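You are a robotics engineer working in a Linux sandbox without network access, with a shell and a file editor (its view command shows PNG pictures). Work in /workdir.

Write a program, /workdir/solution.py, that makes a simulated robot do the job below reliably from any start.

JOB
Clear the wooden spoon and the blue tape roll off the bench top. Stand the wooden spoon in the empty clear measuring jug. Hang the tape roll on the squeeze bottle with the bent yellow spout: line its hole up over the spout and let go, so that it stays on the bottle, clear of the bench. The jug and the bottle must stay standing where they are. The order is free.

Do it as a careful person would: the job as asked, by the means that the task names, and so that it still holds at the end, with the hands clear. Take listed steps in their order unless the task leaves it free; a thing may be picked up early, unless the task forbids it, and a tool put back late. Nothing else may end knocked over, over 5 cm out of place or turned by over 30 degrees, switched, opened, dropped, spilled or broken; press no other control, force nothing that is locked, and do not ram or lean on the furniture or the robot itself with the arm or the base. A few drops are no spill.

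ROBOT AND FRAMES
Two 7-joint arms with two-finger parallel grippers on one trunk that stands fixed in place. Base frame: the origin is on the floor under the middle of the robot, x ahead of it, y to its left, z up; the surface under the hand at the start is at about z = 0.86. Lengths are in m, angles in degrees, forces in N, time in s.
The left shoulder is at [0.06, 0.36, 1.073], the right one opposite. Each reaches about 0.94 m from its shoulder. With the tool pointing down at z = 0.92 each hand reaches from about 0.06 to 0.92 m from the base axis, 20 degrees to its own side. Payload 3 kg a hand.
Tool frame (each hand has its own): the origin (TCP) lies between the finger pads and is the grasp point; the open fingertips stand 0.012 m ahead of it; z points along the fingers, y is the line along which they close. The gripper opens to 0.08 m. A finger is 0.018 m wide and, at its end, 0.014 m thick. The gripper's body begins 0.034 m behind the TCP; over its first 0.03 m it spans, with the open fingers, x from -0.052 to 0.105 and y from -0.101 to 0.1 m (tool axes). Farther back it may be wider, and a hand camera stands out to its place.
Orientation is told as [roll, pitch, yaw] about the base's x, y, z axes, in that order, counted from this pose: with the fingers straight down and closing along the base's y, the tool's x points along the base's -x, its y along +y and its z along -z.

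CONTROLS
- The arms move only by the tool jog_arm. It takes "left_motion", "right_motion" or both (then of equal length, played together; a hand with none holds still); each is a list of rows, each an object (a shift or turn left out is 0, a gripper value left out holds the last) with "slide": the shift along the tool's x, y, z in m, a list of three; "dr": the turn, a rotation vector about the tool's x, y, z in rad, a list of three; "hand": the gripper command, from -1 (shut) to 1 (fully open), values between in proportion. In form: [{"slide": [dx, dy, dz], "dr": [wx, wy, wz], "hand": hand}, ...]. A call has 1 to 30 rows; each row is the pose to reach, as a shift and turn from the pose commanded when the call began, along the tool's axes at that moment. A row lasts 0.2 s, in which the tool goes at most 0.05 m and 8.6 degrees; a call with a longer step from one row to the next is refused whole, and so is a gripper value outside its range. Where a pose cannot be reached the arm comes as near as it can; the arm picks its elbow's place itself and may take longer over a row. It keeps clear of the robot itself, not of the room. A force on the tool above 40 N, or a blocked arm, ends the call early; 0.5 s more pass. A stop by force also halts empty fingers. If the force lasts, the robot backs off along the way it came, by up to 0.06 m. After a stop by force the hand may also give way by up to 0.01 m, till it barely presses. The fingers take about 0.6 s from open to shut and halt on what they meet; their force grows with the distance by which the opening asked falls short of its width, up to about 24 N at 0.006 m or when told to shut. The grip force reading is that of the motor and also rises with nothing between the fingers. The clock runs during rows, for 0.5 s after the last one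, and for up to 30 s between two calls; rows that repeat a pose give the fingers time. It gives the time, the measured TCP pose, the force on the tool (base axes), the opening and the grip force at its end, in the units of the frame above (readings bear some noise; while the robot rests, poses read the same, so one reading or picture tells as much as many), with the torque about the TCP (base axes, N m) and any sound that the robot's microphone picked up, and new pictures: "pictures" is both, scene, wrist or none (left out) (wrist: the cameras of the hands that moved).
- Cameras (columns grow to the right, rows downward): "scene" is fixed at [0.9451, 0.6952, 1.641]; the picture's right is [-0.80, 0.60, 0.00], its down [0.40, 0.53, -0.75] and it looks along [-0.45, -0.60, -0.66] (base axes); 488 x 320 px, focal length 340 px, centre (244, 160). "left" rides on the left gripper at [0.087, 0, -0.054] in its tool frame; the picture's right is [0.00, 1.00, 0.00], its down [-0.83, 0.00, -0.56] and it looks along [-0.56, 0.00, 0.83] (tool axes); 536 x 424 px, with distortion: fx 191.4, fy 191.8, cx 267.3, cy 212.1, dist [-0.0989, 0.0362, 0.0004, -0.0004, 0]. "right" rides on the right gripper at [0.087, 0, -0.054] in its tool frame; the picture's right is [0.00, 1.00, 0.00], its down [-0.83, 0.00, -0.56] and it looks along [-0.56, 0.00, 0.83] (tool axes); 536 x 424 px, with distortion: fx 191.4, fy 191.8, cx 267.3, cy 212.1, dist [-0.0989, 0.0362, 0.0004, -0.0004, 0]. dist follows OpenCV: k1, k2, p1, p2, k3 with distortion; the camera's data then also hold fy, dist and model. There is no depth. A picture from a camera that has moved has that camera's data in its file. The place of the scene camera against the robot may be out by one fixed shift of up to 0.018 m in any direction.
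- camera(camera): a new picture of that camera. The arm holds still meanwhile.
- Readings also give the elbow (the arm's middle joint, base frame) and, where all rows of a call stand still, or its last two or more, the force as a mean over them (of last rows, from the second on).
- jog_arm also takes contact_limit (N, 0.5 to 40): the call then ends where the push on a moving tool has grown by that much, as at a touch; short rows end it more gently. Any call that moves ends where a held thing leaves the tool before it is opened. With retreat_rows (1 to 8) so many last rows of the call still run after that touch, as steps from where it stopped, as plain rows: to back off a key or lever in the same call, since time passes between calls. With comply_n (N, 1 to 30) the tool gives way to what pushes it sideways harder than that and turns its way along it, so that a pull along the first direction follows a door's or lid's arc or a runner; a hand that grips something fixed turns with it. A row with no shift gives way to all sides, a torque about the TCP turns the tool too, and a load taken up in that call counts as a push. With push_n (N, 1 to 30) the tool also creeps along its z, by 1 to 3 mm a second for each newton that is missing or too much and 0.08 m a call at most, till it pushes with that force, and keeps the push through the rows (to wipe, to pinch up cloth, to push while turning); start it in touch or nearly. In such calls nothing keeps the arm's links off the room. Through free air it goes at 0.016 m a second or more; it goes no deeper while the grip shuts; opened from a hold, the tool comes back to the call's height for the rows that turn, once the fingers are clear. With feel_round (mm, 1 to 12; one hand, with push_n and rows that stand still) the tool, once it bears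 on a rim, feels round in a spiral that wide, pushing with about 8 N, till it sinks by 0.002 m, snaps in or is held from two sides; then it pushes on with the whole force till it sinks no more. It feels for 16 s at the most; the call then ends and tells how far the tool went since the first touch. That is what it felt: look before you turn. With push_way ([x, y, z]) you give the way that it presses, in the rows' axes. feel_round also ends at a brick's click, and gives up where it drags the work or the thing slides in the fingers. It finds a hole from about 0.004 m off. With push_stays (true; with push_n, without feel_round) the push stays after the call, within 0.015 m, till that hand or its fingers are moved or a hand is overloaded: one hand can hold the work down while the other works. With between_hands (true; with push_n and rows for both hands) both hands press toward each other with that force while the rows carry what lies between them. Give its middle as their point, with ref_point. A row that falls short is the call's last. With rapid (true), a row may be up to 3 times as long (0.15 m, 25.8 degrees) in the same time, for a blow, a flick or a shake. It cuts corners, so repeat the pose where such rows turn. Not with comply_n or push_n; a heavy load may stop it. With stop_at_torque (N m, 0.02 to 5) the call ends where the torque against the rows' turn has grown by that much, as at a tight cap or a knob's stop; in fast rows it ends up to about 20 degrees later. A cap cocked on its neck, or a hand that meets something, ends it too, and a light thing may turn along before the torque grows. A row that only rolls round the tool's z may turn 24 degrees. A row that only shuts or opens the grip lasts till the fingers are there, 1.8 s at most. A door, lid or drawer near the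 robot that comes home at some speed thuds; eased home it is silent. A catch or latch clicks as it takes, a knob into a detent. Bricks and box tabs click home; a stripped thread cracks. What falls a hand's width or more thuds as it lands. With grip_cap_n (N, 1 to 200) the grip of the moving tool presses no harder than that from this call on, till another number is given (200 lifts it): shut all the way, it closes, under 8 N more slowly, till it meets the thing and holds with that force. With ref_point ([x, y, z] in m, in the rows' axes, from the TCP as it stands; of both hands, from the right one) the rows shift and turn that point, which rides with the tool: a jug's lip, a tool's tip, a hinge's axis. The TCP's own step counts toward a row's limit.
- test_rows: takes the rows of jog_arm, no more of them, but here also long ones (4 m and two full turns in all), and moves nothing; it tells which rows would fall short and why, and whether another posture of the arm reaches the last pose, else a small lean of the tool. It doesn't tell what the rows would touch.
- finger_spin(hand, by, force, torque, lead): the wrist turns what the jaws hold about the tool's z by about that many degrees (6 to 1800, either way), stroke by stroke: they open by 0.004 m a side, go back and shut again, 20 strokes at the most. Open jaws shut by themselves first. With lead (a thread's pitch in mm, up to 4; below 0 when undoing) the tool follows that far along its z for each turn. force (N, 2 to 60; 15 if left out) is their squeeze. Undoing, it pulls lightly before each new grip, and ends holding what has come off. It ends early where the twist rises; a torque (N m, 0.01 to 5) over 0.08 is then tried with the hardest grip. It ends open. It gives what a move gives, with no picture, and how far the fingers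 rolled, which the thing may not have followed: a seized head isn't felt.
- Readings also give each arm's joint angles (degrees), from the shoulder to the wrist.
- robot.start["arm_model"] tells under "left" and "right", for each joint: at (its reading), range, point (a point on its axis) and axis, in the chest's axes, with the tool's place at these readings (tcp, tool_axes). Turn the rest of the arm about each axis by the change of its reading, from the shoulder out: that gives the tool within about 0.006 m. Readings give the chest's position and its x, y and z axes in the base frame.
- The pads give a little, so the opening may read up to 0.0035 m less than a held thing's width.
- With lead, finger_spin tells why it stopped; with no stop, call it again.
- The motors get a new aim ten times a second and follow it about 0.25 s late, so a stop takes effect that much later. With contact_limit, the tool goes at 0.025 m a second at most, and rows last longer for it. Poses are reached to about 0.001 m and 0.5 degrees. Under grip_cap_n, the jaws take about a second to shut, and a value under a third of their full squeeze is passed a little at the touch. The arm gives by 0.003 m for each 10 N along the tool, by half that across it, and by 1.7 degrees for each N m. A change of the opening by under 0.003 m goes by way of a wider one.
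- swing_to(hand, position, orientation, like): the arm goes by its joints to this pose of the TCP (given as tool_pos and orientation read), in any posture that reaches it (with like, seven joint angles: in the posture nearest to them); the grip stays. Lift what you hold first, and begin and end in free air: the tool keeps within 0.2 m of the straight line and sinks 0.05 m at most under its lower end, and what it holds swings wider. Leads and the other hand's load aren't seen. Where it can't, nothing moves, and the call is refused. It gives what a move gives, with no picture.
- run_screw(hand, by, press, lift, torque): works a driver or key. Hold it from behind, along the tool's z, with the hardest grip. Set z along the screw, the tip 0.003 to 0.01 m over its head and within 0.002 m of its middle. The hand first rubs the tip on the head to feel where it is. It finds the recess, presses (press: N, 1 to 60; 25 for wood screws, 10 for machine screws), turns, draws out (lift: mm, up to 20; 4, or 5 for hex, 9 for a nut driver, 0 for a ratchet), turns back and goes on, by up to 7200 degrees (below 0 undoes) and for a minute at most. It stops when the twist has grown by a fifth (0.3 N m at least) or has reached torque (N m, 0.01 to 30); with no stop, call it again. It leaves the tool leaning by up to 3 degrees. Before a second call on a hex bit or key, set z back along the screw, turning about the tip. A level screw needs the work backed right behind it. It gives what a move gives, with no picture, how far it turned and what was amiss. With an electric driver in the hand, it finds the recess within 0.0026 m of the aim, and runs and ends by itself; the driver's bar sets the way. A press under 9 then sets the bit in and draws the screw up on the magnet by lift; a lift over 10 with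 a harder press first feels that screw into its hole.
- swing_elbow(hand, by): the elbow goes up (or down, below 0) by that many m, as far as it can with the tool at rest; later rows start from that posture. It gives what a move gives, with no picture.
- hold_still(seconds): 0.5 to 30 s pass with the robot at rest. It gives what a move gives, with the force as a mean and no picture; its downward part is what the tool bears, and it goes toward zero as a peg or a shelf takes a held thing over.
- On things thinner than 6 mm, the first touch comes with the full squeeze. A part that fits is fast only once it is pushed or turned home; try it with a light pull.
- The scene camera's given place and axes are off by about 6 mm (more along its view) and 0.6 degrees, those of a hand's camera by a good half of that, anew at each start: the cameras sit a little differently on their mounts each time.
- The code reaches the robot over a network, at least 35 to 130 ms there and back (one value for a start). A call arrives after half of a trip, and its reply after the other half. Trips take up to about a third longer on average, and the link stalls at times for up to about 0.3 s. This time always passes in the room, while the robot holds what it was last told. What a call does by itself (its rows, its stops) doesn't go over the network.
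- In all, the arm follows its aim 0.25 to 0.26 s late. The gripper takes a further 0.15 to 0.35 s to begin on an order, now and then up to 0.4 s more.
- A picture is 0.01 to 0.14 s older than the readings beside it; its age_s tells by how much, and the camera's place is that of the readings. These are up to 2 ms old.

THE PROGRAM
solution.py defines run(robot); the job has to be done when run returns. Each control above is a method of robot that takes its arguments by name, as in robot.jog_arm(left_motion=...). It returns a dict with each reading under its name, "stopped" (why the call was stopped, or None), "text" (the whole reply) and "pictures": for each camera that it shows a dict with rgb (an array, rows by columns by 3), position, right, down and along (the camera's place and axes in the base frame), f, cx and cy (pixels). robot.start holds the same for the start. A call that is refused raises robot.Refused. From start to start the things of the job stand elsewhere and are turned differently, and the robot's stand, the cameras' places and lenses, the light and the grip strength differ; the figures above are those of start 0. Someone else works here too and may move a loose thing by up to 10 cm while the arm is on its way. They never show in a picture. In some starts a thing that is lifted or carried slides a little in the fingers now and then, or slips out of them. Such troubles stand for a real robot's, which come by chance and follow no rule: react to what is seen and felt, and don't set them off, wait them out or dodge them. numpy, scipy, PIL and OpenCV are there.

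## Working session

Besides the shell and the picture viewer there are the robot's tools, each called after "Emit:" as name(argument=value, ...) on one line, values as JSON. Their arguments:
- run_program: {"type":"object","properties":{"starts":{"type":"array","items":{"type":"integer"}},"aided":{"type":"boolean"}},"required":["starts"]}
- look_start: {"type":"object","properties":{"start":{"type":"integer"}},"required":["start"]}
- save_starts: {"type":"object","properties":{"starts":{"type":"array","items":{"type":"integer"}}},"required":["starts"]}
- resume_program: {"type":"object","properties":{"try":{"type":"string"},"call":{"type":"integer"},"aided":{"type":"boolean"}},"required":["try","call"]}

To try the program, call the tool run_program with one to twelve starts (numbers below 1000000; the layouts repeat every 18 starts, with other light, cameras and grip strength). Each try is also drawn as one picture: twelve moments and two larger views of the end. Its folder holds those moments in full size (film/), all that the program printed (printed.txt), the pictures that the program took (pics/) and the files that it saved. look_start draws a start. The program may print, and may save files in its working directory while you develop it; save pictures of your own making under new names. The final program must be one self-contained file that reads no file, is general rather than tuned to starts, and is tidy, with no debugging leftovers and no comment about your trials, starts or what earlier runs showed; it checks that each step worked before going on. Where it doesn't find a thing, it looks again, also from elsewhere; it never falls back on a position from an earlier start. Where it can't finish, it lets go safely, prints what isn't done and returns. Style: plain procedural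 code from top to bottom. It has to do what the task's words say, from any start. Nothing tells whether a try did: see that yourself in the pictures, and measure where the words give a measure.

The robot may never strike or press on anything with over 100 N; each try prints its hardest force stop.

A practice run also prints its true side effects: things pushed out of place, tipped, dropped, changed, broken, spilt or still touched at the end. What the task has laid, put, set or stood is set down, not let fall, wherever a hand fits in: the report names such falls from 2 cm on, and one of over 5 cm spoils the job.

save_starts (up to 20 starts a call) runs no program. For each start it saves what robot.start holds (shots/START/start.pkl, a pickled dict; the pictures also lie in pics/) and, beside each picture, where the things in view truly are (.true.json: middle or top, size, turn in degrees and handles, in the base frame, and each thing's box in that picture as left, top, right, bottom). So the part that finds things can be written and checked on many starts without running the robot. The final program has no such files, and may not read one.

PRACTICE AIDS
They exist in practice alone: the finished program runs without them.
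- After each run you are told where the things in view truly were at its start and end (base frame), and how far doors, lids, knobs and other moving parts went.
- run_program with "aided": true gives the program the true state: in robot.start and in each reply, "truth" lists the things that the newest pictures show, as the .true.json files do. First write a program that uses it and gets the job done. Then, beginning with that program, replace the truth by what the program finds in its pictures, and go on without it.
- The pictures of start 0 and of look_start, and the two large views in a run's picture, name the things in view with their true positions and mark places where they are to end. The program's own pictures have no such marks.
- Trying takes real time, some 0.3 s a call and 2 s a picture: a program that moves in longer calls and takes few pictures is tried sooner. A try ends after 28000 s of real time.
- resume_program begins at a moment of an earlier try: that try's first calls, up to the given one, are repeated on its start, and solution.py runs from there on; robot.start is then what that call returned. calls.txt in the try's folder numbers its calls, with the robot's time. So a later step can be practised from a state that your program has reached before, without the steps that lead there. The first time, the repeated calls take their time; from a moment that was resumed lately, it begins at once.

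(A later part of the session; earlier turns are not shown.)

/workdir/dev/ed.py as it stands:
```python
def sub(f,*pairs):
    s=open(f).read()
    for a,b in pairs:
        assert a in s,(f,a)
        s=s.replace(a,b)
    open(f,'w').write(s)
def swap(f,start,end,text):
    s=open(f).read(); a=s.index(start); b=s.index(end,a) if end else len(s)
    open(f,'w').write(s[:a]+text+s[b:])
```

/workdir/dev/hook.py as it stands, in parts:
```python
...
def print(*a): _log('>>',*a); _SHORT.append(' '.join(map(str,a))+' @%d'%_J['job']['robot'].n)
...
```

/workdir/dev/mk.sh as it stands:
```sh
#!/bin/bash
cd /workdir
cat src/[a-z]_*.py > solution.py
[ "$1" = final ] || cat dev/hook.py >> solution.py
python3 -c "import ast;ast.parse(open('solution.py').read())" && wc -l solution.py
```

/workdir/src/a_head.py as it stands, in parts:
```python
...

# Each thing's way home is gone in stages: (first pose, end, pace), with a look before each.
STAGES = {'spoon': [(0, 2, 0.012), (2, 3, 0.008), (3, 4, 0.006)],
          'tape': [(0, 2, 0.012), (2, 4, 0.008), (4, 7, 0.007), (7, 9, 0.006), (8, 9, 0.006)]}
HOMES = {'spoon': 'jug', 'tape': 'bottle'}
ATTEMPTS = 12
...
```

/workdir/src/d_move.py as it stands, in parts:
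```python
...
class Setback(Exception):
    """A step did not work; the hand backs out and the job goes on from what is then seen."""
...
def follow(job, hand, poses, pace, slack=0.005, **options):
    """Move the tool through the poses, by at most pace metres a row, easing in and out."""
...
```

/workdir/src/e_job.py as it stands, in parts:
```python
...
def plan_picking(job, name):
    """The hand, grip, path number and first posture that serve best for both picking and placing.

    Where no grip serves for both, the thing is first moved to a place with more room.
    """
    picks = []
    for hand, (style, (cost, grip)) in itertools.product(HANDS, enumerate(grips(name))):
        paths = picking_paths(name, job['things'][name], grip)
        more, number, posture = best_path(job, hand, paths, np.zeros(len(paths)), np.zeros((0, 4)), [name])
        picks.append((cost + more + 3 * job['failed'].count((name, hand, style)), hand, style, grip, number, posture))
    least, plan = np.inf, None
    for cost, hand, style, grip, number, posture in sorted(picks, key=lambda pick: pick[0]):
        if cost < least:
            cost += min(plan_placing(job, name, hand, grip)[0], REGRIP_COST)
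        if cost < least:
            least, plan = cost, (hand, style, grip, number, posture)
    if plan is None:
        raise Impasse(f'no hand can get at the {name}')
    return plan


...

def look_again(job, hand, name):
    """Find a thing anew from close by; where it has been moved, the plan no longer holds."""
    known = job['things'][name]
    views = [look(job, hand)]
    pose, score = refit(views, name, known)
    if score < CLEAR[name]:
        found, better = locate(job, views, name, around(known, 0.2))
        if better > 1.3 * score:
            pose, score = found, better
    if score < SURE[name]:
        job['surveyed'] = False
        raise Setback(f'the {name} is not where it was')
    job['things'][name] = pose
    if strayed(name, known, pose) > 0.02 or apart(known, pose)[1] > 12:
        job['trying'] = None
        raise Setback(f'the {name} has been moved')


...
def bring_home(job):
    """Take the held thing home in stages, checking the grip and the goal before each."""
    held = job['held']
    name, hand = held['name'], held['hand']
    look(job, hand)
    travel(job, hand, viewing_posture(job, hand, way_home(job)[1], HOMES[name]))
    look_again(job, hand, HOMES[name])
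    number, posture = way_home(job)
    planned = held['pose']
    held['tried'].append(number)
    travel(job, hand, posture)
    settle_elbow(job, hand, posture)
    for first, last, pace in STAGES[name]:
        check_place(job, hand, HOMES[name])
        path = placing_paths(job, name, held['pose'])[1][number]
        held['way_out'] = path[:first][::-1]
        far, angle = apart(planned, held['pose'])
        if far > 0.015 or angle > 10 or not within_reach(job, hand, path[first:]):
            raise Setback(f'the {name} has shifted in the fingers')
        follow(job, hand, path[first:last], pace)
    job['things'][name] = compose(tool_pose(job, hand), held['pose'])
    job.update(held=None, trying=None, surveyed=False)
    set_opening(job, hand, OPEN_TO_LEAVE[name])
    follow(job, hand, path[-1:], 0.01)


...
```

Emit:
run_program(starts=[108,110,111,112,113,114,116,117,118,120,121,125], aided=true)

```text
start 108: the program ran to its end; ended at 186 s after 89 calls; force stops 0; side effects: none; picture: runs/020_start108/film.png
truly, at the start (base frame, m): wooden spoon middle [0.586, -0.191, 0.868], turned 11.0 degrees; masking tape roll middle [0.638, 0.416, 0.869], turned -83.0 degrees; wash bottle middle [0.575, 0.171, 0.965], turned 80.0 degrees; cloudy measuring jug middle [0.625, -0.406, 0.915], turned -107.0 degrees; upright clamp handle middle [0.907, 0.069, 1.062], slid to 0.0 (shut 0.0, open -0.043)
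truly, at the end (base frame, m): wooden spoon middle [0.594, -0.371, 0.982], turned -61.0 degrees; masking tape roll middle [0.578, 0.169, 1.004], turned 170.0 degrees; wash bottle middle [0.575, 0.171, 0.965], turned 80.0 degrees
truly, parts that move: upright clamp handle slides from 0 (shut) to -43 (open) mm: 0 at the start, 0 to 0 on the way, 0 at the end; upright clamp screw turns from 0 (shut) to 3700 (open) degrees: 7.3 at the start, 7.3 to 7.3 on the way, 7.3 at the end; upright clamp pad slides from -58 (shut) to 42 (open) mm: 0.1 at the start, 0.1 to 0.1 on the way, 0.1 at the end; dispenser trigger turns from 0 (shut) to 8 (open) degrees: -0 at the start, -0 to -0 on the way, -0 at the end; upper belt switch turns from -50 (shut) to 50 (open) degrees: 0 at the start, 0 to 0 on the way, 0 at the end; lower belt switch turns from -50 (shut) to 50 (open) degrees: 0 at the start, 0 to 0 on the way, 0 at the end; belt speed switch turns from -45 (shut) to 45 (open) degrees: -45 at the start, -45 to -45 on the way, -45 at the end; middle clamp screw turns from 0 (shut) to 3700 (open) degrees: 7.3 at the start, 7.3 to 7.3 on the way, 7.3 at the end
Done: the spoon is at the jug. @89
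Done: the tape is at the bottle. @89

start 110: the program ran to its end; ended at 183 s after 87 calls; force stops 0; side effects: none; picture: runs/020_start110/film.png
truly, at the start (base frame, m): wooden spoon middle [0.49, -0.005, 0.868], turned -75.0 degrees; cloudy jug top [0.5, -0.417, 0.864], turned -17.0 degrees; masking tape roll middle [0.534, 0.344, 0.869], turned 104.0 degrees; wash bottle middle [0.641, 0.177, 0.965], turned -95.0 degrees; upright clamp handle middle [0.807, 0.069, 1.062], slid to 0.0 (shut 0.0, open -0.043); upright clamp screw middle [0.818, 0.068, 0.986], turned to 7.3 degrees (shut 0.0, open 3700.0)
truly, at the end (base frame, m): wooden spoon middle [0.474, -0.369, 0.982], turned -62.0 degrees; masking tape roll middle [0.639, 0.177, 1.004], turned 44.0 degrees; wash bottle middle [0.641, 0.177, 0.965], turned -95.0 degrees; cloudy measuring jug middle [0.487, -0.414, 0.915], turned -17.0 degrees
truly, parts that move: upright clamp handle slides from 0 (shut) to -43 (open) mm: 0 at the start, 0 to 0 on the way, 0 at the end; upright clamp screw turns from 0 (shut) to 3700 (open) degrees: 7.3 at the start, 7.3 to 7.3 on the way, 7.3 at the end; upright clamp pad slides from -58 (shut) to 42 (open) mm: 0.1 at the start, 0.1 to 0.1 on the way, 0.1 at the end; dispenser trigger turns from 0 (shut) to 8 (open) degrees: -0 at the start, -0 to -0 on the way, -0 at the end; upper belt switch turns from -50 (shut) to 50 (open) degrees: 0 at the start, 0 to 0 on the way, 0 at the end; lower belt switch turns from -50 (shut) to 50 (open) degrees: 0 at the start, 0 to 0 on the way, 0 at the end; belt speed switch turns from -45 (shut) to 45 (open) degrees: -45 at the start, -45 to -45 on the way, -45 at the end; middle clamp screw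 turns from 0 (shut) to 3700 (open) degrees: 7.3 at the start, 7.3 to 7.3 on the way, 7.3 at the end
Done: the spoon is at the jug. @87
Done: the tape is at the bottle. @87

start 111: the program ran to its end; ended at 186 s after 88 calls; force stops 0; side effects: none; picture: runs/020_start111/film.png
truly, at the start (base frame, m): wooden spoon middle [0.636, -0.007, 0.868], turned -17.0 degrees; masking tape roll middle [0.693, 0.394, 0.869], turned -100.0 degrees; wash bottle middle [0.65, 0.164, 0.965], turned -67.0 degrees; upright clamp handle middle [0.907, 0.069, 1.062], slid to 0.0 (shut 0.0, open -0.043); cloudy measuring jug middle [0.608, -0.43, 0.915], turned 50.0 degrees
truly, at the end (base frame, m): wooden spoon middle [0.598, -0.369, 0.982], turned -70.0 degrees; masking tape roll middle [0.653, 0.164, 1.004], turned -143.0 degrees; wash bottle middle [0.65, 0.164, 0.965], turned -67.0 degrees
truly, parts that move: upright clamp handle slides from 0 (shut) to -43 (open) mm: 0 at the start, 0 to 0 on the way, 0 at the end; upright clamp screw turns from 0 (shut) to 3700 (open) degrees: 7.3 at the start, 7.3 to 7.3 on the way, 7.3 at the end; upright clamp pad slides from -58 (shut) to 42 (open) mm: 0.1 at the start, 0.1 to 0.1 on the way, 0.1 at the end; dispenser trigger turns from 0 (shut) to 8 (open) degrees: -0 at the start, -0 to -0 on the way, -0 at the end; upper belt switch turns from -50 (shut) to 50 (open) degrees: 0 at the start, 0 to 0 on the way, 0 at the end; lower belt switch turns from -50 (shut) to 50 (open) degrees: 0 at the start, 0 to 0 on the way, 0 at the end; belt speed switch turns from -45 (shut) to 45 (open) degrees: -45 at the start, -45 to -45 on the way, -45 at the end; middle clamp screw turns from 0 (shut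) to 3700 (open) degrees: 7.3 at the start, 7.3 to 7.3 on the way, 7.3 at the end
Done: the spoon is at the jug. @88
Done: the tape is at the bottle. @88

start 112: the program ran to its end; ended at 242 s after 110 calls; force stops 0; side effects: none; picture: runs/020_start112/film.png
truly, at the start (base frame, m): wooden spoon middle [0.717, -0.019, 0.868], turned -48.0 degrees; masking tape roll middle [0.621, 0.449, 0.869], turned -155.0 degrees; wash bottle middle [0.57, 0.29, 0.965], turned 62.0 degrees
truly, at the end (base frame, m): wooden spoon middle [0.659, -0.388, 0.983], turned -66.0 degrees; masking tape roll middle [0.572, 0.287, 1.004], turned 78.0 degrees; wash bottle middle [0.57, 0.29, 0.965], turned 62.0 degrees
truly, parts that move: upright clamp handle slides from 0 (shut) to -43 (open) mm: 0 at the start, 0 to 0 on the way, 0 at the end; upright clamp screw turns from 0 (shut) to 3700 (open) degrees: 7.3 at the start, 7.3 to 7.3 on the way, 7.3 at the end; upper belt switch turns from -50 (shut) to 50 (open) degrees: 0 at the start, 0 to 0 on the way, 0 at the end; lower belt switch turns from -50 (shut) to 50 (open) degrees: 0 at the start, 0 to 0 on the way, 0 at the end; belt speed switch turns from -45 (shut) to 45 (open) degrees: -45 at the start, -45 to -45 on the way, -45 at the end; upright clamp pad slides from -58 (shut) to 42 (open) mm: 0.1 at the start, 0.1 to 0.1 on the way, 0.1 at the end; middle clamp screw turns from 0 (shut) to 3700 (open) degrees: 7.3 at the start, 7.3 to 7.3 on the way, 7.3 at the end; right clamp screw turns from 0 (shut) to 3700 (open) degrees: 7.3 at the start, 7.3 to 7.3 on the way, 7.3 at the end
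Setback: the spoon is not in the fingers @22
Done: the spoon is at the jug. @110
Done: the tape is at the bottle. @110

start 113: the program ran to its end; ended at 208 s after 92 calls; force stops 0; side effects: none; picture: runs/020_start113/film.png
truly, at the start (base frame, m): wooden spoon middle [0.732, -0.047, 0.868], turned -91.0 degrees; cloudy jug top [0.575, -0.185, 0.864], turned 20.0 degrees; masking tape roll middle [0.743, 0.331, 0.869], turned -23.0 degrees; wash bottle middle [0.592, 0.005, 0.965], turned -108.0 degrees; cloudy measuring jug middle [0.563, -0.19, 0.915], turned 20.0 degrees; upright clamp handle middle [0.907, 0.019, 1.062], slid to 0.0 (shut 0.0, open -0.043); dispenser trigger middle [1.037, -0.22, 1.057], turned to -0.0 degrees (shut 0.0, open 8.0)
truly, at the end (base frame, m): wooden spoon middle [0.617, -0.219, 0.983], turned 139.0 degrees; masking tape roll middle [0.592, 0.007, 1.004], turned -74.0 degrees; wash bottle middle [0.592, 0.005, 0.965], turned -108.0 degrees
truly, parts that move: upright clamp handle slides from 0 (shut) to -43 (open) mm: 0 at the start, 0 to 0 on the way, 0 at the end; dispenser trigger turns from 0 (shut) to 8 (open) degrees: -0 at the start, -0 to -0 on the way, -0 at the end; upright clamp screw turns from 0 (shut) to 3700 (open) degrees: 7.3 at the start, 7.3 to 7.3 on the way, 7.3 at the end; upright clamp pad slides from -58 (shut) to 42 (open) mm: 0.1 at the start, 0.1 to 0.1 on the way, 0.1 at the end; upper belt switch turns from -50 (shut) to 50 (open) degrees: 0 at the start, 0 to 0 on the way, 0 at the end; lower belt switch turns from -50 (shut) to 50 (open) degrees: 0 at the start, 0 to 0 on the way, 0 at the end; belt speed switch turns from -45 (shut) to 45 (open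) degrees: -45 at the start, -45 to -45 on the way, -45 at the end; middle clamp screw turns from 0 (shut) to 3700 (open) degrees: 7.3 at the start, 7.3 to 7.3 on the way, 7.3 at the end
Done: the spoon is at the jug. @92
Done: the tape is at the bottle. @92

start 114: the program ran to its end; ended at 351 s after 158 calls; force stops 0; side effects: none; picture: runs/020_start114/film.png
truly, at the start (base frame, m): wooden spoon middle [0.628, -0.003, 0.868], turned 83.0 degrees; cloudy jug top [0.55, -0.426, 0.864], turned -151.0 degrees; masking tape roll middle [0.787, 0.382, 0.869], turned -171.0 degrees; wash bottle middle [0.73, 0.149, 0.965], turned -90.0 degrees; cloudy measuring jug middle [0.562, -0.42, 0.915], turned -151.0 degrees; upright clamp handle middle [0.907, 0.019, 1.062], slid to 0.0 (shut 0.0, open -0.043)
truly, at the end (base frame, m): wooden spoon middle [0.534, -0.479, 0.982], turned 74.0 degrees; cloudy jug top [0.55, -0.426, 0.864], turned -151.0 degrees; masking tape roll middle [0.732, 0.151, 1.004], turned -177.0 degrees; wash bottle middle [0.73, 0.149, 0.965], turned -90.0 degrees
truly, parts that move: upright clamp handle slides from 0 (shut) to -43 (open) mm: 0 at the start, 0 to 0 on the way, 0 at the end; upright clamp screw turns from 0 (shut) to 3700 (open) degrees: 7.3 at the start, 7.3 to 7.3 on the way, 7.3 at the end; upright clamp pad slides from -58 (shut) to 42 (open) mm: 0.1 at the start, 0.1 to 0.1 on the way, 0.1 at the end; dispenser trigger turns from 0 (shut) to 8 (open) degrees: -0 at the start, -0 to -0 on the way, -0 at the end; upper belt switch turns from -50 (shut) to 50 (open) degrees: 0 at the start, 0 to 0 on the way, 0 at the end; lower belt switch turns from -50 (shut) to 50 (open) degrees: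 0 at the start, 0 to 0 on the way, 0 at the end; belt speed switch turns from -45 (shut) to 45 (open) degrees: -45 at the start, -45 to -45 on the way, -45 at the end; middle clamp screw turns from 0 (shut) to 3700 (open) degrees: 7.3 at the start, 7.3 to 7.3 on the way, 7.3 at the end
Setback: the tape is not in the fingers @56
Setback: the tape is not in the fingers @81
Setback: the tape is not in the fingers @106
Done: the spoon is at the jug. @158
Done: the tape is at the bottle. @158

start 116: the program ran to its end; ended at 195 s after 87 calls; force stops 0; side effects: none; picture: runs/020_start116/film.png
truly, at the start (base frame, m): wooden spoon middle [0.558, 0.012, 0.868], turned -89.0 degrees; cloudy jug top [0.585, -0.247, 0.864], turned 3.0 degrees; masking tape roll middle [0.72, 0.443, 0.869], turned -150.0 degrees; wash bottle middle [0.532, 0.226, 0.965], turned -168.0 degrees; cloudy measuring jug middle [0.572, -0.248, 0.915], turned 3.0 degrees; upright clamp handle middle [0.857, 0.069, 1.062], slid to 0.0 (shut 0.0, open -0.043)
truly, at the end (base frame, m): wooden spoon middle [0.615, -0.291, 0.983], turned 126.0 degrees; masking tape roll middle [0.532, 0.225, 1.004], turned -102.0 degrees; wash bottle middle [0.532, 0.226, 0.965], turned -168.0 degrees
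truly, parts that move: upright clamp handle slides from 0 (shut) to -43 (open) mm: 0 at the start, 0 to 0 on the way, 0 at the end; upright clamp screw turns from 0 (shut) to 3700 (open) degrees: 7.3 at the start, 7.3 to 7.3 on the way, 7.3 at the end; upright clamp pad slides from -58 (shut) to 42 (open) mm: 0.1 at the start, 0.1 to 0.1 on the way, 0.1 at the end; dispenser trigger turns from 0 (shut) to 8 (open) degrees: -0 at the start, -0 to -0 on the way, -0 at the end; upper belt switch turns from -50 (shut) to 50 (open) degrees: 0 at the start, 0 to 0 on the way, 0 at the end; lower belt switch turns from -50 (shut) to 50 (open) degrees: 0 at the start, 0 to 0 on the way, 0 at the end; belt speed switch turns from -45 (shut) to 45 (open) degrees: -45 at the start, -45 to -45 on the way, -45 at the end; middle clamp screw turns from 0 (shut) to 3700 (open) degrees: 7.3 at the start, 7.3 to 7.3 on the way, 7.3 at the end
Done: the spoon is at the jug. @87
Done: the tape is at the bottle. @87

start 117: the program ran to its end; ended at 215 s after 99 calls; force stops 0; side effects: none; picture: runs/020_start117/film.png
truly, at the start (base frame, m): wooden spoon middle [0.653, -0.141, 0.868], turned -87.0 degrees; cloudy jug top [0.537, -0.403, 0.864], turned -92.0 degrees; masking tape roll middle [0.654, 0.317, 0.869], turned 62.0 degrees; wash bottle middle [0.654, 0.162, 0.965], turned 180.0 degrees; cloudy measuring jug middle [0.537, -0.39, 0.915], turned -92.0 degrees
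truly, at the end (base frame, m): wooden spoon middle [0.51, -0.356, 0.983], turned -60.0 degrees; cloudy jug top [0.537, -0.403, 0.864], turned -92.0 degrees; masking tape roll middle [0.656, 0.164, 1.004], turned -133.0 degrees; wash bottle middle [0.654, 0.162, 0.965], turned 180.0 degrees
truly, parts that move: upright clamp handle slides from 0 (shut) to -43 (open) mm: 0 at the start, 0 to 0 on the way, 0 at the end; upright clamp screw turns from 0 (shut) to 3700 (open) degrees: 7.3 at the start, 7.3 to 7.3 on the way, 7.3 at the end; upright clamp pad slides from -58 (shut) to 42 (open) mm: 0.1 at the start, 0.1 to 0.1 on the way, 0.1 at the end; dispenser trigger turns from 0 (shut) to 8 (open) degrees: -0 at the start, -0 to -0 on the way, -0 at the end; upper belt switch turns from -50 (shut) to 50 (open) degrees: 0 at the start, 0 to 0 on the way, 0 at the end; lower belt switch turns from -50 (shut) to 50 (open) degrees: 0 at the start, 0 to 0 on the way, 0 at the end; belt speed switch turns from -45 (shut) to 45 (open) degrees: -45 at the start, -45 to -45 on the way, -45 at the end; middle clamp screw turns from 0 (shut) to 3700 (open) degrees: 7.3 at the start, 7.3 to 7.3 on the way, 7.3 at the end
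Done: the spoon is at the jug. @99
Done: the tape is at the bottle. @99

start 118: the program ran to its end; ended at 202 s after 98 calls; force stops 0; side effects: none; picture: runs/020_start118/film.png
truly, at the start (base frame, m): wooden spoon middle [0.601, 0.088, 0.868], turned -41.0 degrees; cloudy jug top [0.699, -0.253, 0.864], turned 79.0 degrees; masking tape roll middle [0.755, 0.367, 0.869], turned 148.0 degrees; wash bottle middle [0.78, 0.199, 0.965], turned -90.0 degrees; cloudy measuring jug middle [0.696, -0.266, 0.915], turned 79.0 degrees
truly, at the end (base frame, m): wooden spoon middle [0.668, -0.208, 0.982], turned -56.0 degrees; cloudy jug top [0.699, -0.253, 0.864], turned 79.0 degrees; masking tape roll middle [0.778, 0.201, 1.004], turned 162.0 degrees; wash bottle middle [0.78, 0.199, 0.965], turned -90.0 degrees
truly, parts that move: upright clamp handle slides from 0 (shut) to -43 (open) mm: 0 at the start, 0 to 0 on the way, 0 at the end; upright clamp screw turns from 0 (shut) to 3700 (open) degrees: 7.3 at the start, 7.3 to 7.3 on the way, 7.3 at the end; upper belt switch turns from -50 (shut) to 50 (open) degrees: 0 at the start, 0 to 0 on the way, 0 at the end; lower belt switch turns from -50 (shut) to 50 (open) degrees: 0 at the start, 0 to 0 on the way, 0 at the end; belt speed switch turns from -45 (shut) to 45 (open) degrees: -45 at the start, -45 to -45 on the way, -45 at the end; upright clamp pad slides from -58 (shut) to 42 (open) mm: 0.1 at the start, 0.1 to 0.1 on the way, 0.1 at the end
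Setback: the spoon has left its place @20
Setback: the spoon has been moved @24
Done: the spoon is at the jug. @98
Done: the tape is at the bottle. @98

start 120: the program ran to its end; ended at 305 s after 139 calls; force stops 0; side effects: none; picture: runs/020_start120/film.png
truly, at the start (base frame, m): wooden spoon middle [0.648, -0.013, 0.868], turned -51.0 degrees; cloudy jug top [0.518, -0.356, 0.864], turned 155.0 degrees; masking tape roll middle [0.697, 0.393, 0.869], turned 9.0 degrees; wash bottle middle [0.557, 0.195, 0.965], turned 54.0 degrees; upright clamp handle middle [0.907, 0.019, 1.062], slid to 0.0 (shut 0.0, open -0.043); cloudy measuring jug middle [0.53, -0.362, 0.915], turned 155.0 degrees; upright clamp screw middle [0.918, 0.018, 0.986], turned to 7.3 degrees (shut 0.0, open 3700.0); dispenser trigger middle [1.037, -0.22, 1.057], turned to -0.0 degrees (shut 0.0, open 8.0)
truly, at the end (base frame, m): wooden spoon middle [0.5, -0.304, 0.982], turned -71.0 degrees; masking tape roll middle [0.553, 0.194, 1.004], turned -131.0 degrees; wash bottle middle [0.556, 0.194, 0.965], turned 55.0 degrees
truly, parts that move: upright clamp handle slides from 0 (shut) to -43 (open) mm: 0 at the start, 0 to 0 on the way, 0 at the end; upright clamp screw turns from 0 (shut) to 3700 (open) degrees: 7.3 at the start, 7.3 to 7.3 on the way, 7.3 at the end; dispenser trigger turns from 0 (shut) to 8 (open) degrees: -0 at the start, -0 to -0 on the way, -0 at the end; upright clamp pad slides from -58 (shut) to 42 (open) mm: 0.1 at the start, 0.1 to 0.1 on the way, 0.1 at the end; upper belt switch turns from -50 (shut) to 50 (open) degrees: 0 at the start, 0 to 0 on the way, 0 at the end; lower belt switch turns from -50 (shut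) to 50 (open) degrees: 0 at the start, 0 to 0 on the way, 0 at the end; belt speed switch turns from -45 (shut) to 45 (open) degrees: -45 at the start, -45 to -45 on the way, -45 at the end; middle clamp screw turns from 0 (shut) to 3700 (open) degrees: 7.3 at the start, 7.3 to 7.3 on the way, 7.3 at the end
Setback: the spoon is not in the fingers @23
Setback: the spoon has left its place @42
Setback: the spoon has been moved @46
Setback: the tape has shifted in the fingers @105
Done: the spoon is at the jug. @139
Done: the tape is at the bottle. @139

start 121: the program ran to its end; ended at 208 s after 98 calls; force stops 0; side effects: none; picture: runs/020_start121/film.png
truly, at the start (base frame, m): wooden spoon middle [0.681, 0.027, 0.868], turned 15.0 degrees; cloudy jug top [0.628, -0.144, 0.864], turned 89.0 degrees; masking tape roll middle [0.883, 0.249, 0.869], turned 32.0 degrees; wash bottle middle [0.673, 0.338, 0.965], turned 40.0 degrees; cloudy measuring jug middle [0.628, -0.157, 0.915], turned 89.0 degrees
truly, at the end (base frame, m): wooden spoon middle [0.589, -0.105, 0.982], turned -46.0 degrees; cloudy jug top [0.628, -0.144, 0.864], turned 89.0 degrees; masking tape roll middle [0.672, 0.336, 1.004], turned -172.0 degrees; wash bottle middle [0.673, 0.338, 0.965], turned 40.0 degrees
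truly, parts that move: upright clamp handle slides from 0 (shut) to -43 (open) mm: 0 at the start, 0 to 0 on the way, 0 at the end; upright clamp screw turns from 0 (shut) to 3700 (open) degrees: 7.3 at the start, 7.3 to 7.3 on the way, 7.3 at the end; upper belt switch turns from -50 (shut) to 50 (open) degrees: 0 at the start, 0 to 0 on the way, 0 at the end; lower belt switch turns from -50 (shut) to 50 (open) degrees: 0 at the start, 0 to 0 on the way, 0 at the end; belt speed switch turns from -45 (shut) to 45 (open) degrees: -45 at the start, -45 to -45 on the way, -45 at the end; upright clamp pad slides from -58 (shut) to 42 (open) mm: 0.1 at the start, 0.1 to 0.1 on the way, 0.1 at the end; middle clamp screw turns from 0 (shut) to 3700 (open) degrees: 7.3 at the start, 7.3 to 7.3 on the way, 7.3 at the end; middle clamp handle slides from 0 (shut) to -43 (open) mm: 0 at the start, 0 to 0 on the way, 0 at the end
Setback: the spoon has left its place @19
Setback: the spoon has been moved @23
Done: the spoon is at the jug. @98
Done: the tape is at the bottle. @98

start 125: the program ran to its end; ended at 283 s after 129 calls; force stops 0; side effects: none; picture: runs/020_start125/film.png
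truly, at the start (base frame, m): wooden spoon middle [0.6, -0.018, 0.868], turned 153.0 degrees; cloudy jug top [0.536, -0.191, 0.864], turned 0.0 degrees; masking tape roll middle [0.684, 0.416, 0.869], turned 122.0 degrees; wash bottle middle [0.571, 0.251, 0.965], turned 58.0 degrees; cloudy measuring jug middle [0.523, -0.191, 0.915], turned 0.0 degrees; upright clamp handle middle [0.907, 0.069, 1.062], slid to 0.0 (shut 0.0, open -0.043)
truly, at the end (base frame, m): wooden spoon middle [0.519, -0.242, 0.982], turned 73.0 degrees; masking tape roll middle [0.568, 0.25, 1.004], turned -7.0 degrees; wash bottle middle [0.571, 0.251, 0.965], turned 58.0 degrees
truly, parts that move: upright clamp handle slides from 0 (shut) to -43 (open) mm: 0 at the start, 0 to 0 on the way, 0 at the end; upright clamp screw turns from 0 (shut) to 3700 (open) degrees: 7.3 at the start, 7.3 to 7.3 on the way, 7.3 at the end; upright clamp pad slides from -58 (shut) to 42 (open) mm: 0.1 at the start, 0.1 to 0.1 on the way, 0.1 at the end; dispenser trigger turns from 0 (shut) to 8 (open) degrees: -0 at the start, -0 to -0 on the way, -0 at the end; upper belt switch turns from -50 (shut) to 50 (open) degrees: 0 at the start, 0 to 0 on the way, 0 at the end; lower belt switch turns from -50 (shut) to 50 (open) degrees: 0 at the start, 0 to 0 on the way, 0 at the end; belt speed switch turns from -45 (shut) to 45 (open) degrees: -45 at the start, -45 to -45 on the way, -45 at the end; middle clamp screw turns from 0 (shut) to 3700 (open) degrees: 7.3 at the start, 7.3 to 7.3 on the way, 7.3 at the end
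Setback: the spoon has left its place @19
Setback: the spoon has been moved @23
Setback: the spoon has been moved @29
Setback: the spoon is not in the fingers @38
Done: the spoon is at the jug. @129
Done: the tape is at the bottle. @129
```

```bash
cd /workdir && python3 - <<'E'
import glob,re,numpy as np
S={}
for f in sorted(glob.glob('runs/0[12][078]*/log.txt')):
    if f<'runs/017': continue
    for l in open(f):
        m=re.match(r'\s+locate (\w+) \[.*\] (.*)',l)
        if m: S.setdefault('loc '+m[1],[]).append((max(map(float,m[2].split())),f[5:-8]))
        m=re.match(r'\s+(refit|held) (?:\d+ )?(\w+) s(-?[\d.]+).* err \[(.*)\]',l)
        if m and (m[1]=='held' or m[2] in('jug','bottle')):
            S.setdefault(m[1]+' '+m[2],[]).append((float(m[3]),f[5:-8])); S.setdefault('err '+m[1]+' '+m[2],[]).append((-round(float(np.linalg.norm(list(map(int,m[4].split())))),1),f[5:-8]))
for k,v in S.items(): print(k,len(v),'median',np.median([x[0] for x in v]),sorted(v)[:4])
E
grep "locate" runs/020_start117/log.txt | cut -c1-70; sed -n 5,22p runs/020_start125/log.txt | cut -c1-100; grep -A22 "plan tape" runs/020_start120/log.txt | cut -c1-100
```

```text
loc jug 93 median 0.31 [(0.21, '018_start43'), (0.23, '017_start10'), (0.23, '017_start7'), (0.23, '020_start118')]
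loc bottle 94 median 0.475 [(0.1, '020_start117'), (0.3, '020_start120'), (0.34, '017_start11'), (0.34, '018_start37')]
loc spoon 106 median 0.645 [(0.11, '018_start43'), (0.29, '018_start43'), (0.32, '020_start117'), (0.39, '020_start110')]
loc tape 94 median 0.83 [(0.44, '017_start11'), (0.48, '018_start37'), (0.55, '017_start10'), (0.6, '018_start43')]
held spoon 133 median 0.96 [(0.52, '020_start113'), (0.71, '018_start41'), (0.79, '020_start125'), (0.8, '020_start112')]
err held spoon 133 median -2.2 [(-15.4, '017_start11'), (-15.4, '017_start11'), (-15.3, '017_start11'), (-15.3, '017_start11')]
refit jug 27 median 0.65 [(0.42, '017_start7'), (0.46, '020_start113'), (0.48, '020_start117'), (0.52, '017_start11')]
err refit jug 27 median -2.4 [(-5.5, '020_start125'), (-4.2, '020_start110'), (-4.1, '020_start116'), (-3.7, '017_start16')]
held tape 197 median 0.97 [(0.81, '018_start12'), (0.85, '020_start116'), (0.86, '020_start108'), (0.87, '020_start112')]
err held tape 197 median -1.4 [(-2.4, '017_start10'), (-2.4, '017_start16'), (-2.4, '017_start7'), (-2.4, '018_start37')]
refit bottle 49 median 0.5 [(0.4, '018_start12'), (0.42, '018_start17'), (0.42, '020_start125'), (0.43, '017_start13')]
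err refit bottle 49 median -1.7 [(-3.6, '018_start37'), (-3.3, '020_start110'), (-3.2, '020_start120'), (-3.0, '020_start120')]
  locate jug [ 0.537 -0.402  0.86 ] 0.32
  locate bottle [0.639 0.162 0.86 ] 0.53
  locate spoon [ 0.654 -0.142  0.866] 0.57
  locate tape [0.654 0.317 0.869] 0.8
  locate spoon [ 0.652 -0.147  0.866] 0.32
  locate jug [ 0.538 -0.403  0.86 ] 0.27
  locate bottle [0.639 0.162 0.86 ] 0.54
  locate spoon [ 0.511 -0.351  0.983] 0.2 0.64
  locate tape [0.654 0.317 0.869] 0.8
  locate jug [ 0.538 -0.403  0.86 ] 0.28
  locate bottle [0.66  0.156 0.86 ] 0.1
  locate spoon [ 0.512 -0.353  0.982] 0.2 0.62
  locate tape [0.655 0.164 1.005] 0.13 0.79
  locate bottle [0.639 0.162 0.86 ] 0.37
plan spoon right style 0 path 0 [  16.   29.   13.   93.   -0.   63. -125.] t 30.0
  refit 17 spoon s0.66 [ 3.7 -3.2] 0.4 err [-1 -4  0]
  refit 19 spoon s0.00 [-2.1  2.5] 1.9 err [21 65  0]
>> Setback: the spoon has left its place
plan spoon right style 0 path 0 [  15.   30.   14.   93.   -0.   63. -126.] t 49.2
  refit 23 spoon s0.02 [-1.8 -8.2] 5.6 err [21 54  0]
  refit 23 spoon s0.43 [-13.7   6.1] -3.3 err [-16   0   0]
  refit 23 spoon s0.44 [-2.9  3.7] -0.3 err [ 57 -26   0]
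  locate spoon [ 0.633 -0.11   0.866] 0.44
>> Setback: the spoon has been moved
plan spoon right style 32 path 0 [16. 27.  4. 96.  2. 62. 40.] t 56.1
  swing 28 1.3s [ 0. -0. -0. -0. -0. -0.  0.] [ 0.4 -0.1 -0.4]
  refit 29 spoon s0.31 [3.6 4.6] 1.5 err [ 61 -21   0]
  refit 29 spoon s0.36 [ 2. -4.] -3.4 err [123 -44   0]
  refit 29 spoon s0.69 [-14.4   6.7] 0.3 err [-1  0  0]
  locate spoon [ 0.575 -0.084  0.866] 0.69
>> Setback: the spoon has been moved
plan spoon right style 13 path 0 [17. 26.  5. 97.  4. 63. 39.] t 71.2
plan tape left style 6 path 1 [  2.  14.  -9. 123.  -1.  23.  10.] t 175.8
  swing 83 1.2s [-1.  0.  1.  0. -0. -0.  0.] [-0.1 -0.3 -0.3]
  refit 84 tape s0.95 [-2.4 -1.5] 0.0 err [0 0 0]
  refit 86 tape s0.90 [-0.  -0.1] 0.0 err [0 0 0]
  held tape s0.95 [  1.9 -48.4   7.5] turn [-0.3  0.6  0.1] w 0.023 err [0 0 0]
place 0 [  28.    0.   -5.  109.    1.   71. -101.]
  held tape s1.00 [  2.2 -48.    6.8] turn [ 0.1 -0.3 -0. ] w 0.023 err [0 0 0]
  refit 93 bottle s0.57 [ 2.2 -3. ] -0.4 err [ 1 -2  0]
place 0 [  18.    1.    5.  109.    0.   71. -101.]
  swing 95 1.1s [-12.   0.  12.  -0.  -0.   0.   0.] [ 0.  -0.3 -0.1]
  held tape s0.98 [  2.  -47.7   7.3] turn [ 0. -0. -0.] w 0.023 err [0 0 0]
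  refit 96 bottle s0.48 [-0.7 -0.5] 5.2 err [ 1 -3  0]
  held tape s0.99 [  2.8 -47.7   7. ] turn [ 0.1  0.2 -0.1] w 0.023 err [1 0 1]
  refit 98 bottle s0.43 [-0.5  1. ] 3.4 err [ 1 -1  0]
  held tape s0.96 [  3.1 -47.7   7.1] turn [-0.2  0.   0.1] w 0.023 err [1 0 0]
  held tape s0.97 [  1.1 -47.4   7.9] turn [ 0.  -8.5 -0. ] w 0.0216 err [1 0 0]
  held tape s0.95 [  0.7 -47.7   8.2] turn [ 0.1 -4.3 -0. ] w 0.0213 err [1 0 0]
>> Setback: the tape has shifted in the fingers
  held tape s0.97 [  0.4 -47.3   8.1] turn [-0.3 -2.3  0. ] w 0.0212 err [0 0 1]
place 0 [ 24.  -0.   3. 111. -16.  69. -90.]
  held tape s1.00 [  0.8 -47.6   8. ] turn [ 0.   0.1 -0. ] w 0.0212 err [ 0 -1  0]
  refit 111 bottle s0.55 [ 1.  -1.2] -1.8 err [ 2 -2 -1]
place 0 [ 24.  -1.   4. 111. -16.  69. -92.]
```

```bash
cd /workdir && python3 - <<'E'
import glob,re,numpy as np
for f in sorted(glob.glob('runs/0[12][078]*/all.txt')):
    if f<'runs/017': continue
    L=open(f).read().splitlines(); out=[]
    g=lambda s:(float(re.search(r' w([\d.]+)',s)[1]),float(re.search(r' g([\d.]+)',s)[1]))
    F=lambda s:np.linalg.norm(eval(re.search(r'F(\[.*?\])',s)[1]))
    for a,b in zip(L,L[1:]):
        if g(a)[1]>10 and g(a)[0]>.005 and g(b)[1]<5: out.append('%s %.1f'%('S' if g(a)[0]<.015 else 'T',F(a)))
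    m=max(L,key=F); print(f[5:-8],out,'max %.1f @%s'%(F(m),m.split()[0]),[l.split()[0]+l.split(' g')[1][4:70] for l in L if 'sound' in l][:4])
E
```

```text
017_start10 ['S 1.8', 'T 1.2'] max 1.9 @84 []
017_start11 ['S 1.2', 'T 0.8'] max 1.8 @75 []
017_start13 ['S 1.4', 'T 0.7'] max 1.8 @66 []
017_start15 ['S 0.4', 'T 1.8'] max 2.3 @66 []
017_start16 ['S 1.4', 'T 1.2'] max 1.9 @79 []
017_start7 ['S 0.9', 'T 2.1'] max 2.1 @71 []
018_start12 ['S 2.5', 'T 1.6'] max 2.5 @34 []
018_start14 ['S 1.3', 'T 1.3'] max 1.7 @59 []
018_start16 ['S 1.4', 'T 1.0'] max 2.1 @59 []
018_start17 ['S 0.7', 'T 1.6'] max 1.6 @84 []
018_start37 ['S 0.8', 'T 1.0'] max 1.9 @87 []
018_start41 ['S 3.0', 'T 1.4'] max 3.0 @69 []
018_start43 ['S 0.6', 'T 2.6', 'T 1.6'] max 2.6 @63 []
018_start45 ['S 1.3', 'T 1.1'] max 2.0 @92 []
020_start108 ['S 1.6', 'T 0.3'] max 1.8 @76 []
020_start110 ['S 2.3', 'T 1.4'] max 2.3 @34 []
020_start111 ['S 1.0', 'T 0.9'] max 1.8 @57 []
020_start112 ['S 1.1', 'T 1.1'] max 2.4 @84 []
020_start113 ['S 0.8', 'T 0.1'] max 2.1 @75 []
020_start114 ['S 0.7', 'T 1.6'] max 1.9 @2 []
020_start116 ['S 2.5', 'T 0.5'] max 2.5 @33 []
020_start117 ['S 0.3', 'T 0.9'] max 1.9 @62 []
020_start118 ['S 1.6', 'T 1.0'] max 2.1 @72 []
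020_start120 ['S 0.7', 'T 1.5'] max 2.9 @102 []
020_start121 ['S 1.0', 'T 0.9'] max 2.2 @78 []
020_start125 ['S 0.8', 'T 1.9'] max 2.2 @109 []
```

```bash
cd /workdir && cat > /tmp/e13.py <<'E'
exec(open('dev/ed.py').read())
sub('src/a_head.py',
("""# Each thing's way home is gone in stages: (first pose, end, pace), with a look before each.
STAGES = {'spoon': [(0, 2, 0.012), (2, 3, 0.008), (3, 4, 0.006)],
          'tape': [(0, 2, 0.012), (2, 4, 0.008), (4, 7, 0.007), (7, 9, 0.006), (8, 9, 0.006)]}
""","""# Each thing's way home is gone in stages, with a look before each: (first pose, end, how far short
# of its aim a touch may stop it). The roll's last stage only corrects for a last slide in the fingers.
STAGES = {'spoon': [(0, 2, 0.005), (2, 3, 0.005), (3, 4, 0.02)],
          'tape': [(0, 2, 0.005), (2, 4, 0.005), (4, 7, 0.005), (7, 9, 0.005), (8, 9, 0.005)]}
"""))
sub('src/e_job.py',
("for first, last, pace in STAGES[name]:","for first, last, slack in STAGES[name]:"),
("follow(job, hand, path[first:last], pace)","follow(job, hand, path[first:last], 0.005, slack=slack, contact_limit=5)"),
("cost + more + 3 * job['failed'].count((name, hand, style)), hand, style, grip, number, posture))",
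 "cost + more + 1.5 * failures ** 2, hand, style, grip, number, posture))"),
("""        picks.append((cost""","""        failures = job['failed'].count((name, hand, style))
        picks.append((cost"""),
("""        job['trying'] = None
        raise Setback(f'the {name} has been moved')""","""        raise moved(job, name)"""),
("""            job['trying'] = None
            raise Setback(f'the {name} has left its place')""","""            raise moved(job, name)"""),
("""def look_again(""",'''def moved(job, name):
    """The setback of a thing that has left its place; an empty hand then surveys the bench anew."""
    job['surveyed'] = bool(job['held'])
    return Setback(f'the {name} has been moved')


def look_again('''))
E
python3 /tmp/e13.py; bash dev/mk.sh; awk 'length>120{print FILENAME":"FNR": "length}' src/*.py
```

```text
1270 solution.py
```

Emit:
run_program(starts=[125,120,127,133,141,142], aided=true)

```text
start 125: the program ran to its end; ended at 255 s after 111 calls; force stops 0; side effects: none; picture: runs/021_start125/film.png
truly, at the start (base frame, m): wooden spoon middle [0.6, -0.018, 0.868], turned 153.0 degrees; cloudy jug top [0.536, -0.191, 0.864], turned 0.0 degrees; masking tape roll middle [0.684, 0.416, 0.869], turned 122.0 degrees; wash bottle middle [0.571, 0.251, 0.965], turned 58.0 degrees; cloudy measuring jug middle [0.523, -0.191, 0.915], turned 0.0 degrees; upright clamp handle middle [0.907, 0.069, 1.062], slid to 0.0 (shut 0.0, open -0.043)
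truly, at the end (base frame, m): wooden spoon middle [0.517, -0.242, 0.982], turned 71.0 degrees; masking tape roll middle [0.569, 0.249, 1.004], turned -3.0 degrees; wash bottle middle [0.571, 0.251, 0.965], turned 58.0 degrees
truly, parts that move: upright clamp handle slides from 0 (shut) to -43 (open) mm: 0 at the start, 0 to 0 on the way, 0 at the end; upright clamp screw turns from 0 (shut) to 3700 (open) degrees: 7.3 at the start, 7.3 to 7.3 on the way, 7.3 at the end; upright clamp pad slides from -58 (shut) to 42 (open) mm: 0.1 at the start, 0.1 to 0.1 on the way, 0.1 at the end; dispenser trigger turns from 0 (shut) to 8 (open) degrees: -0 at the start, -0 to -0 on the way, -0 at the end; upper belt switch turns from -50 (shut) to 50 (open) degrees: 0 at the start, 0 to 0 on the way, 0 at the end; lower belt switch turns from -50 (shut) to 50 (open) degrees: 0 at the start, 0 to 0 on the way, 0 at the end; belt speed switch turns from -45 (shut) to 45 (open) degrees: -45 at the start, -45 to -45 on the way, -45 at the end; middle clamp screw turns from 0 (shut) to 3700 (open) degrees: 7.3 at the start, 7.3 to 7.3 on the way, 7.3 at the end
Setback: the spoon has been moved @19
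Done: the spoon is at the jug. @111
Done: the tape is at the bottle. @111

start 120: the program ran to its end; ended at 303 s after 133 calls; force stops 0; side effects: none; picture: runs/021_start120/film.png
truly, at the start (base frame, m): wooden spoon middle [0.648, -0.013, 0.868], turned -51.0 degrees; cloudy jug top [0.518, -0.356, 0.864], turned 155.0 degrees; masking tape roll middle [0.697, 0.393, 0.869], turned 9.0 degrees; wash bottle middle [0.557, 0.195, 0.965], turned 54.0 degrees; upright clamp handle middle [0.907, 0.019, 1.062], slid to 0.0 (shut 0.0, open -0.043); cloudy measuring jug middle [0.53, -0.362, 0.915], turned 155.0 degrees; upright clamp screw middle [0.918, 0.018, 0.986], turned to 7.3 degrees (shut 0.0, open 3700.0); dispenser trigger middle [1.037, -0.22, 1.057], turned to -0.0 degrees (shut 0.0, open 8.0)
truly, at the end (base frame, m): wooden spoon middle [0.499, -0.304, 0.982], turned -70.0 degrees; masking tape roll middle [0.556, 0.193, 1.004], turned 56.0 degrees; wash bottle middle [0.557, 0.195, 0.965], turned 54.0 degrees
truly, parts that move: upright clamp handle slides from 0 (shut) to -43 (open) mm: 0 at the start, 0 to 0 on the way, 0 at the end; upright clamp screw turns from 0 (shut) to 3700 (open) degrees: 7.3 at the start, 7.3 to 7.3 on the way, 7.3 at the end; dispenser trigger turns from 0 (shut) to 8 (open) degrees: -0 at the start, -0 to -0 on the way, -0 at the end; upright clamp pad slides from -58 (shut) to 42 (open) mm: 0.1 at the start, 0.1 to 0.1 on the way, 0.1 at the end; upper belt switch turns from -50 (shut) to 50 (open) degrees: 0 at the start, 0 to 0 on the way, 0 at the end; lower belt switch turns from -50 (shut) to 50 (open) degrees: 0 at the start, 0 to 0 on the way, 0 at the end; belt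 speed switch turns from -45 (shut) to 45 (open) degrees: -45 at the start, -45 to -45 on the way, -45 at the end; middle clamp screw turns from 0 (shut) to 3700 (open) degrees: 7.3 at the start, 7.3 to 7.3 on the way, 7.3 at the end
Setback: the tape is not in the fingers @57
Setback: the tape is not in the fingers @79
Done: the spoon is at the jug. @133
Done: the tape is at the bottle. @133

start 127: the program ran to its end; ended at 555 s after 227 calls; force stops 1, the hardest at 40 N; side effects: none; picture: runs/021_start127/film.png
truly, at the start (base frame, m): wooden spoon middle [0.783, -0.043, 0.868], turned -97.0 degrees; cloudy jug top [0.607, -0.212, 0.864], turned 15.0 degrees; masking tape roll middle [0.611, 0.215, 0.869], turned -138.0 degrees; wash bottle middle [0.779, 0.188, 0.965], turned -121.0 degrees; cloudy measuring jug middle [0.594, -0.215, 0.915], turned 15.0 degrees
truly, at the end (base frame, m): wooden spoon middle [0.646, -0.249, 0.983], turned 136.0 degrees; masking tape roll middle [0.778, 0.188, 1.004], turned 131.0 degrees; wash bottle middle [0.779, 0.188, 0.965], turned -121.0 degrees
truly, parts that move: upright clamp handle slides from 0 (shut) to -43 (open) mm: 0 at the start, 0 to 0 on the way, 0 at the end; upright clamp screw turns from 0 (shut) to 3700 (open) degrees: 7.3 at the start, 7.3 to 7.3 on the way, 7.3 at the end; upper belt switch turns from -50 (shut) to 50 (open) degrees: 0 at the start, 0 to 0 on the way, 0 at the end; lower belt switch turns from -50 (shut) to 50 (open) degrees: 0 at the start, 0 to 0 on the way, 0 at the end; belt speed switch turns from -45 (shut) to 45 (open) degrees: -45 at the start, -45 to -45 on the way, -45 at the end; upright clamp pad slides from -58 (shut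) to 42 (open) mm: 0.1 at the start, 0.1 to 0.1 on the way, 0.1 at the end; middle clamp screw turns from 0 (shut) to 3700 (open) degrees: 7.3 at the start, 7.3 to 7.3 on the way, 7.3 at the end; right clamp screw turns from 0 (shut) to 3700 (open) degrees: 7.3 at the start, 7.3 to 7.3 on the way, 7.3 at the end
Setback: the spoon has been moved @22
Setback: the spoon has been moved @45
Setback: the spoon cannot be brought home in this grip @72
Setback: the spoon has been moved @96
Done: the spoon is at the jug. @227
Done: the tape is at the bottle. @227

start 133: the program ran to its end; ended at 308 s after 136 calls; force stops 0; side effects: none; picture: runs/021_start133/film.png
truly, at the start (base frame, m): wooden spoon middle [0.589, 0.099, 0.868], turned 113.0 degrees; cloudy jug top [0.751, -0.391, 0.864], turned 113.0 degrees; masking tape roll middle [0.862, 0.377, 0.869], turned -140.0 degrees; wash bottle middle [0.753, 0.163, 0.965], turned -179.0 degrees
truly, at the end (base frame, m): wooden spoon middle [0.73, -0.441, 0.982], turned 68.0 degrees; cloudy jug top [0.751, -0.391, 0.864], turned 113.0 degrees; masking tape roll middle [0.755, 0.165, 1.004], turned 127.0 degrees; wash bottle middle [0.753, 0.163, 0.965], turned -179.0 degrees
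truly, parts that move: upright clamp handle slides from 0 (shut) to -43 (open) mm: 0 at the start, 0 to 0 on the way, 0 at the end; upright clamp screw turns from 0 (shut) to 3700 (open) degrees: 7.3 at the start, 7.3 to 7.3 on the way, 7.3 at the end; upper belt switch turns from -50 (shut) to 50 (open) degrees: 0 at the start, 0 to 0 on the way, 0 at the end; lower belt switch turns from -50 (shut) to 50 (open) degrees: 0 at the start, 0 to 0 on the way, 0 at the end; belt speed switch turns from -45 (shut) to 45 (open) degrees: -45 at the start, -45 to -45 on the way, -45 at the end; upright clamp pad slides from -58 (shut) to 42 (open) mm: 0.1 at the start, 0.1 to 0.1 on the way, 0.1 at the end; middle clamp screw turns from 0 (shut) to 3700 (open) degrees: 7.3 at the start, 7.3 to 7.3 on the way, 7.3 at the end; dispenser trigger turns from 0 (shut) to 8 (open) degrees: -0 at the start, -0 to -0 on the way, -0 at the end
Setback: the spoon has been moved @19
Setback: the tape cannot be brought home in this grip @77
Done: the spoon is at the jug. @136
Done: the tape is at the bottle. @136

start 141: the program ran to its end; ended at 251 s after 109 calls; force stops 0; side effects: none; picture: runs/021_start141/film.png
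truly, at the start (base frame, m): wooden spoon middle [0.61, 0.002, 0.868], turned -33.0 degrees; cloudy jug top [0.574, -0.263, 0.864], turned -70.0 degrees; masking tape roll middle [0.808, 0.465, 0.869], turned -53.0 degrees; wash bottle middle [0.598, 0.268, 0.965], turned -154.0 degrees; cloudy measuring jug middle [0.569, -0.251, 0.915], turned -70.0 degrees
truly, at the end (base frame, m): wooden spoon middle [0.624, -0.286, 0.982], turned 155.0 degrees; cloudy jug top [0.574, -0.263, 0.864], turned -70.0 degrees; masking tape roll middle [0.601, 0.267, 1.004], turned -80.0 degrees; wash bottle middle [0.598, 0.268, 0.965], turned -154.0 degrees
truly, parts that move: upright clamp handle slides from 0 (shut) to -43 (open) mm: 0 at the start, 0 to 0 on the way, 0 at the end; upright clamp screw turns from 0 (shut) to 3700 (open) degrees: 7.3 at the start, 7.3 to 7.3 on the way, 7.3 at the end; upright clamp pad slides from -58 (shut) to 42 (open) mm: 0.1 at the start, 0.1 to 0.1 on the way, 0.1 at the end; dispenser trigger turns from 0 (shut) to 8 (open) degrees: -0 at the start, -0 to -0 on the way, -0 at the end; upper belt switch turns from -50 (shut) to 50 (open) degrees: 0 at the start, 0 to 0 on the way, 0 at the end; lower belt switch turns from -50 (shut) to 50 (open) degrees: 0 at the start, 0 to 0 on the way, 0 at the end; belt speed switch turns from -45 (shut) to 45 (open) degrees: -45 at the start, -45 to -45 on the way, -45 at the end; middle clamp screw turns from 0 (shut) to 3700 (open) degrees: 7.3 at the start, 7.3 to 7.3 on the way, 7.3 at the end
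Setback: the spoon has been moved @20
Done: the spoon is at the jug. @109
Done: the tape is at the bottle. @109

start 142: the program ran to its end; ended at 206 s after 91 calls; force stops 0; side effects: none; picture: runs/021_start142/film.png
truly, at the start (base frame, m): wooden spoon middle [0.619, 0.064, 0.868], turned -4.0 degrees; cloudy jug top [0.718, -0.347, 0.864], turned 52.0 degrees; masking tape roll middle [0.865, 0.418, 0.869], turned 70.0 degrees; wash bottle middle [0.666, 0.359, 0.965], turned 167.0 degrees
truly, at the end (base frame, m): wooden spoon middle [0.696, -0.297, 0.983], turned -66.0 degrees; masking tape roll middle [0.667, 0.357, 1.004], turned 119.0 degrees; wash bottle middle [0.666, 0.359, 0.965], turned 168.0 degrees
truly, parts that move: upright clamp handle slides from 0 (shut) to -43 (open) mm: 0 at the start, 0 to 0 on the way, 0 at the end; upright clamp screw turns from 0 (shut) to 3700 (open) degrees: 7.3 at the start, 7.3 to 7.3 on the way, 7.3 at the end; upper belt switch turns from -50 (shut) to 50 (open) degrees: 0 at the start, 0 to 0 on the way, 0 at the end; lower belt switch turns from -50 (shut) to 50 (open) degrees: 0 at the start, 0 to 0 on the way, 0 at the end; belt speed switch turns from -45 (shut) to 45 (open) degrees: -45 at the start, -45 to -45 on the way, -45 at the end; upright clamp pad slides from -58 (shut) to 42 (open) mm: 0.1 at the start, 0.1 to 0.1 on the way, 0.1 at the end; middle clamp screw turns from 0 (shut) to 3700 (open) degrees: 7.3 at the start, 7.3 to 7.3 on the way, 7.3 at the end; dispenser trigger turns from 0 (shut) to 8 (open) degrees: -0 at the start, -0 to -0 on the way, -0 at the end
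Done: the spoon is at the jug. @91
Done: the tape is at the bottle. @91
```

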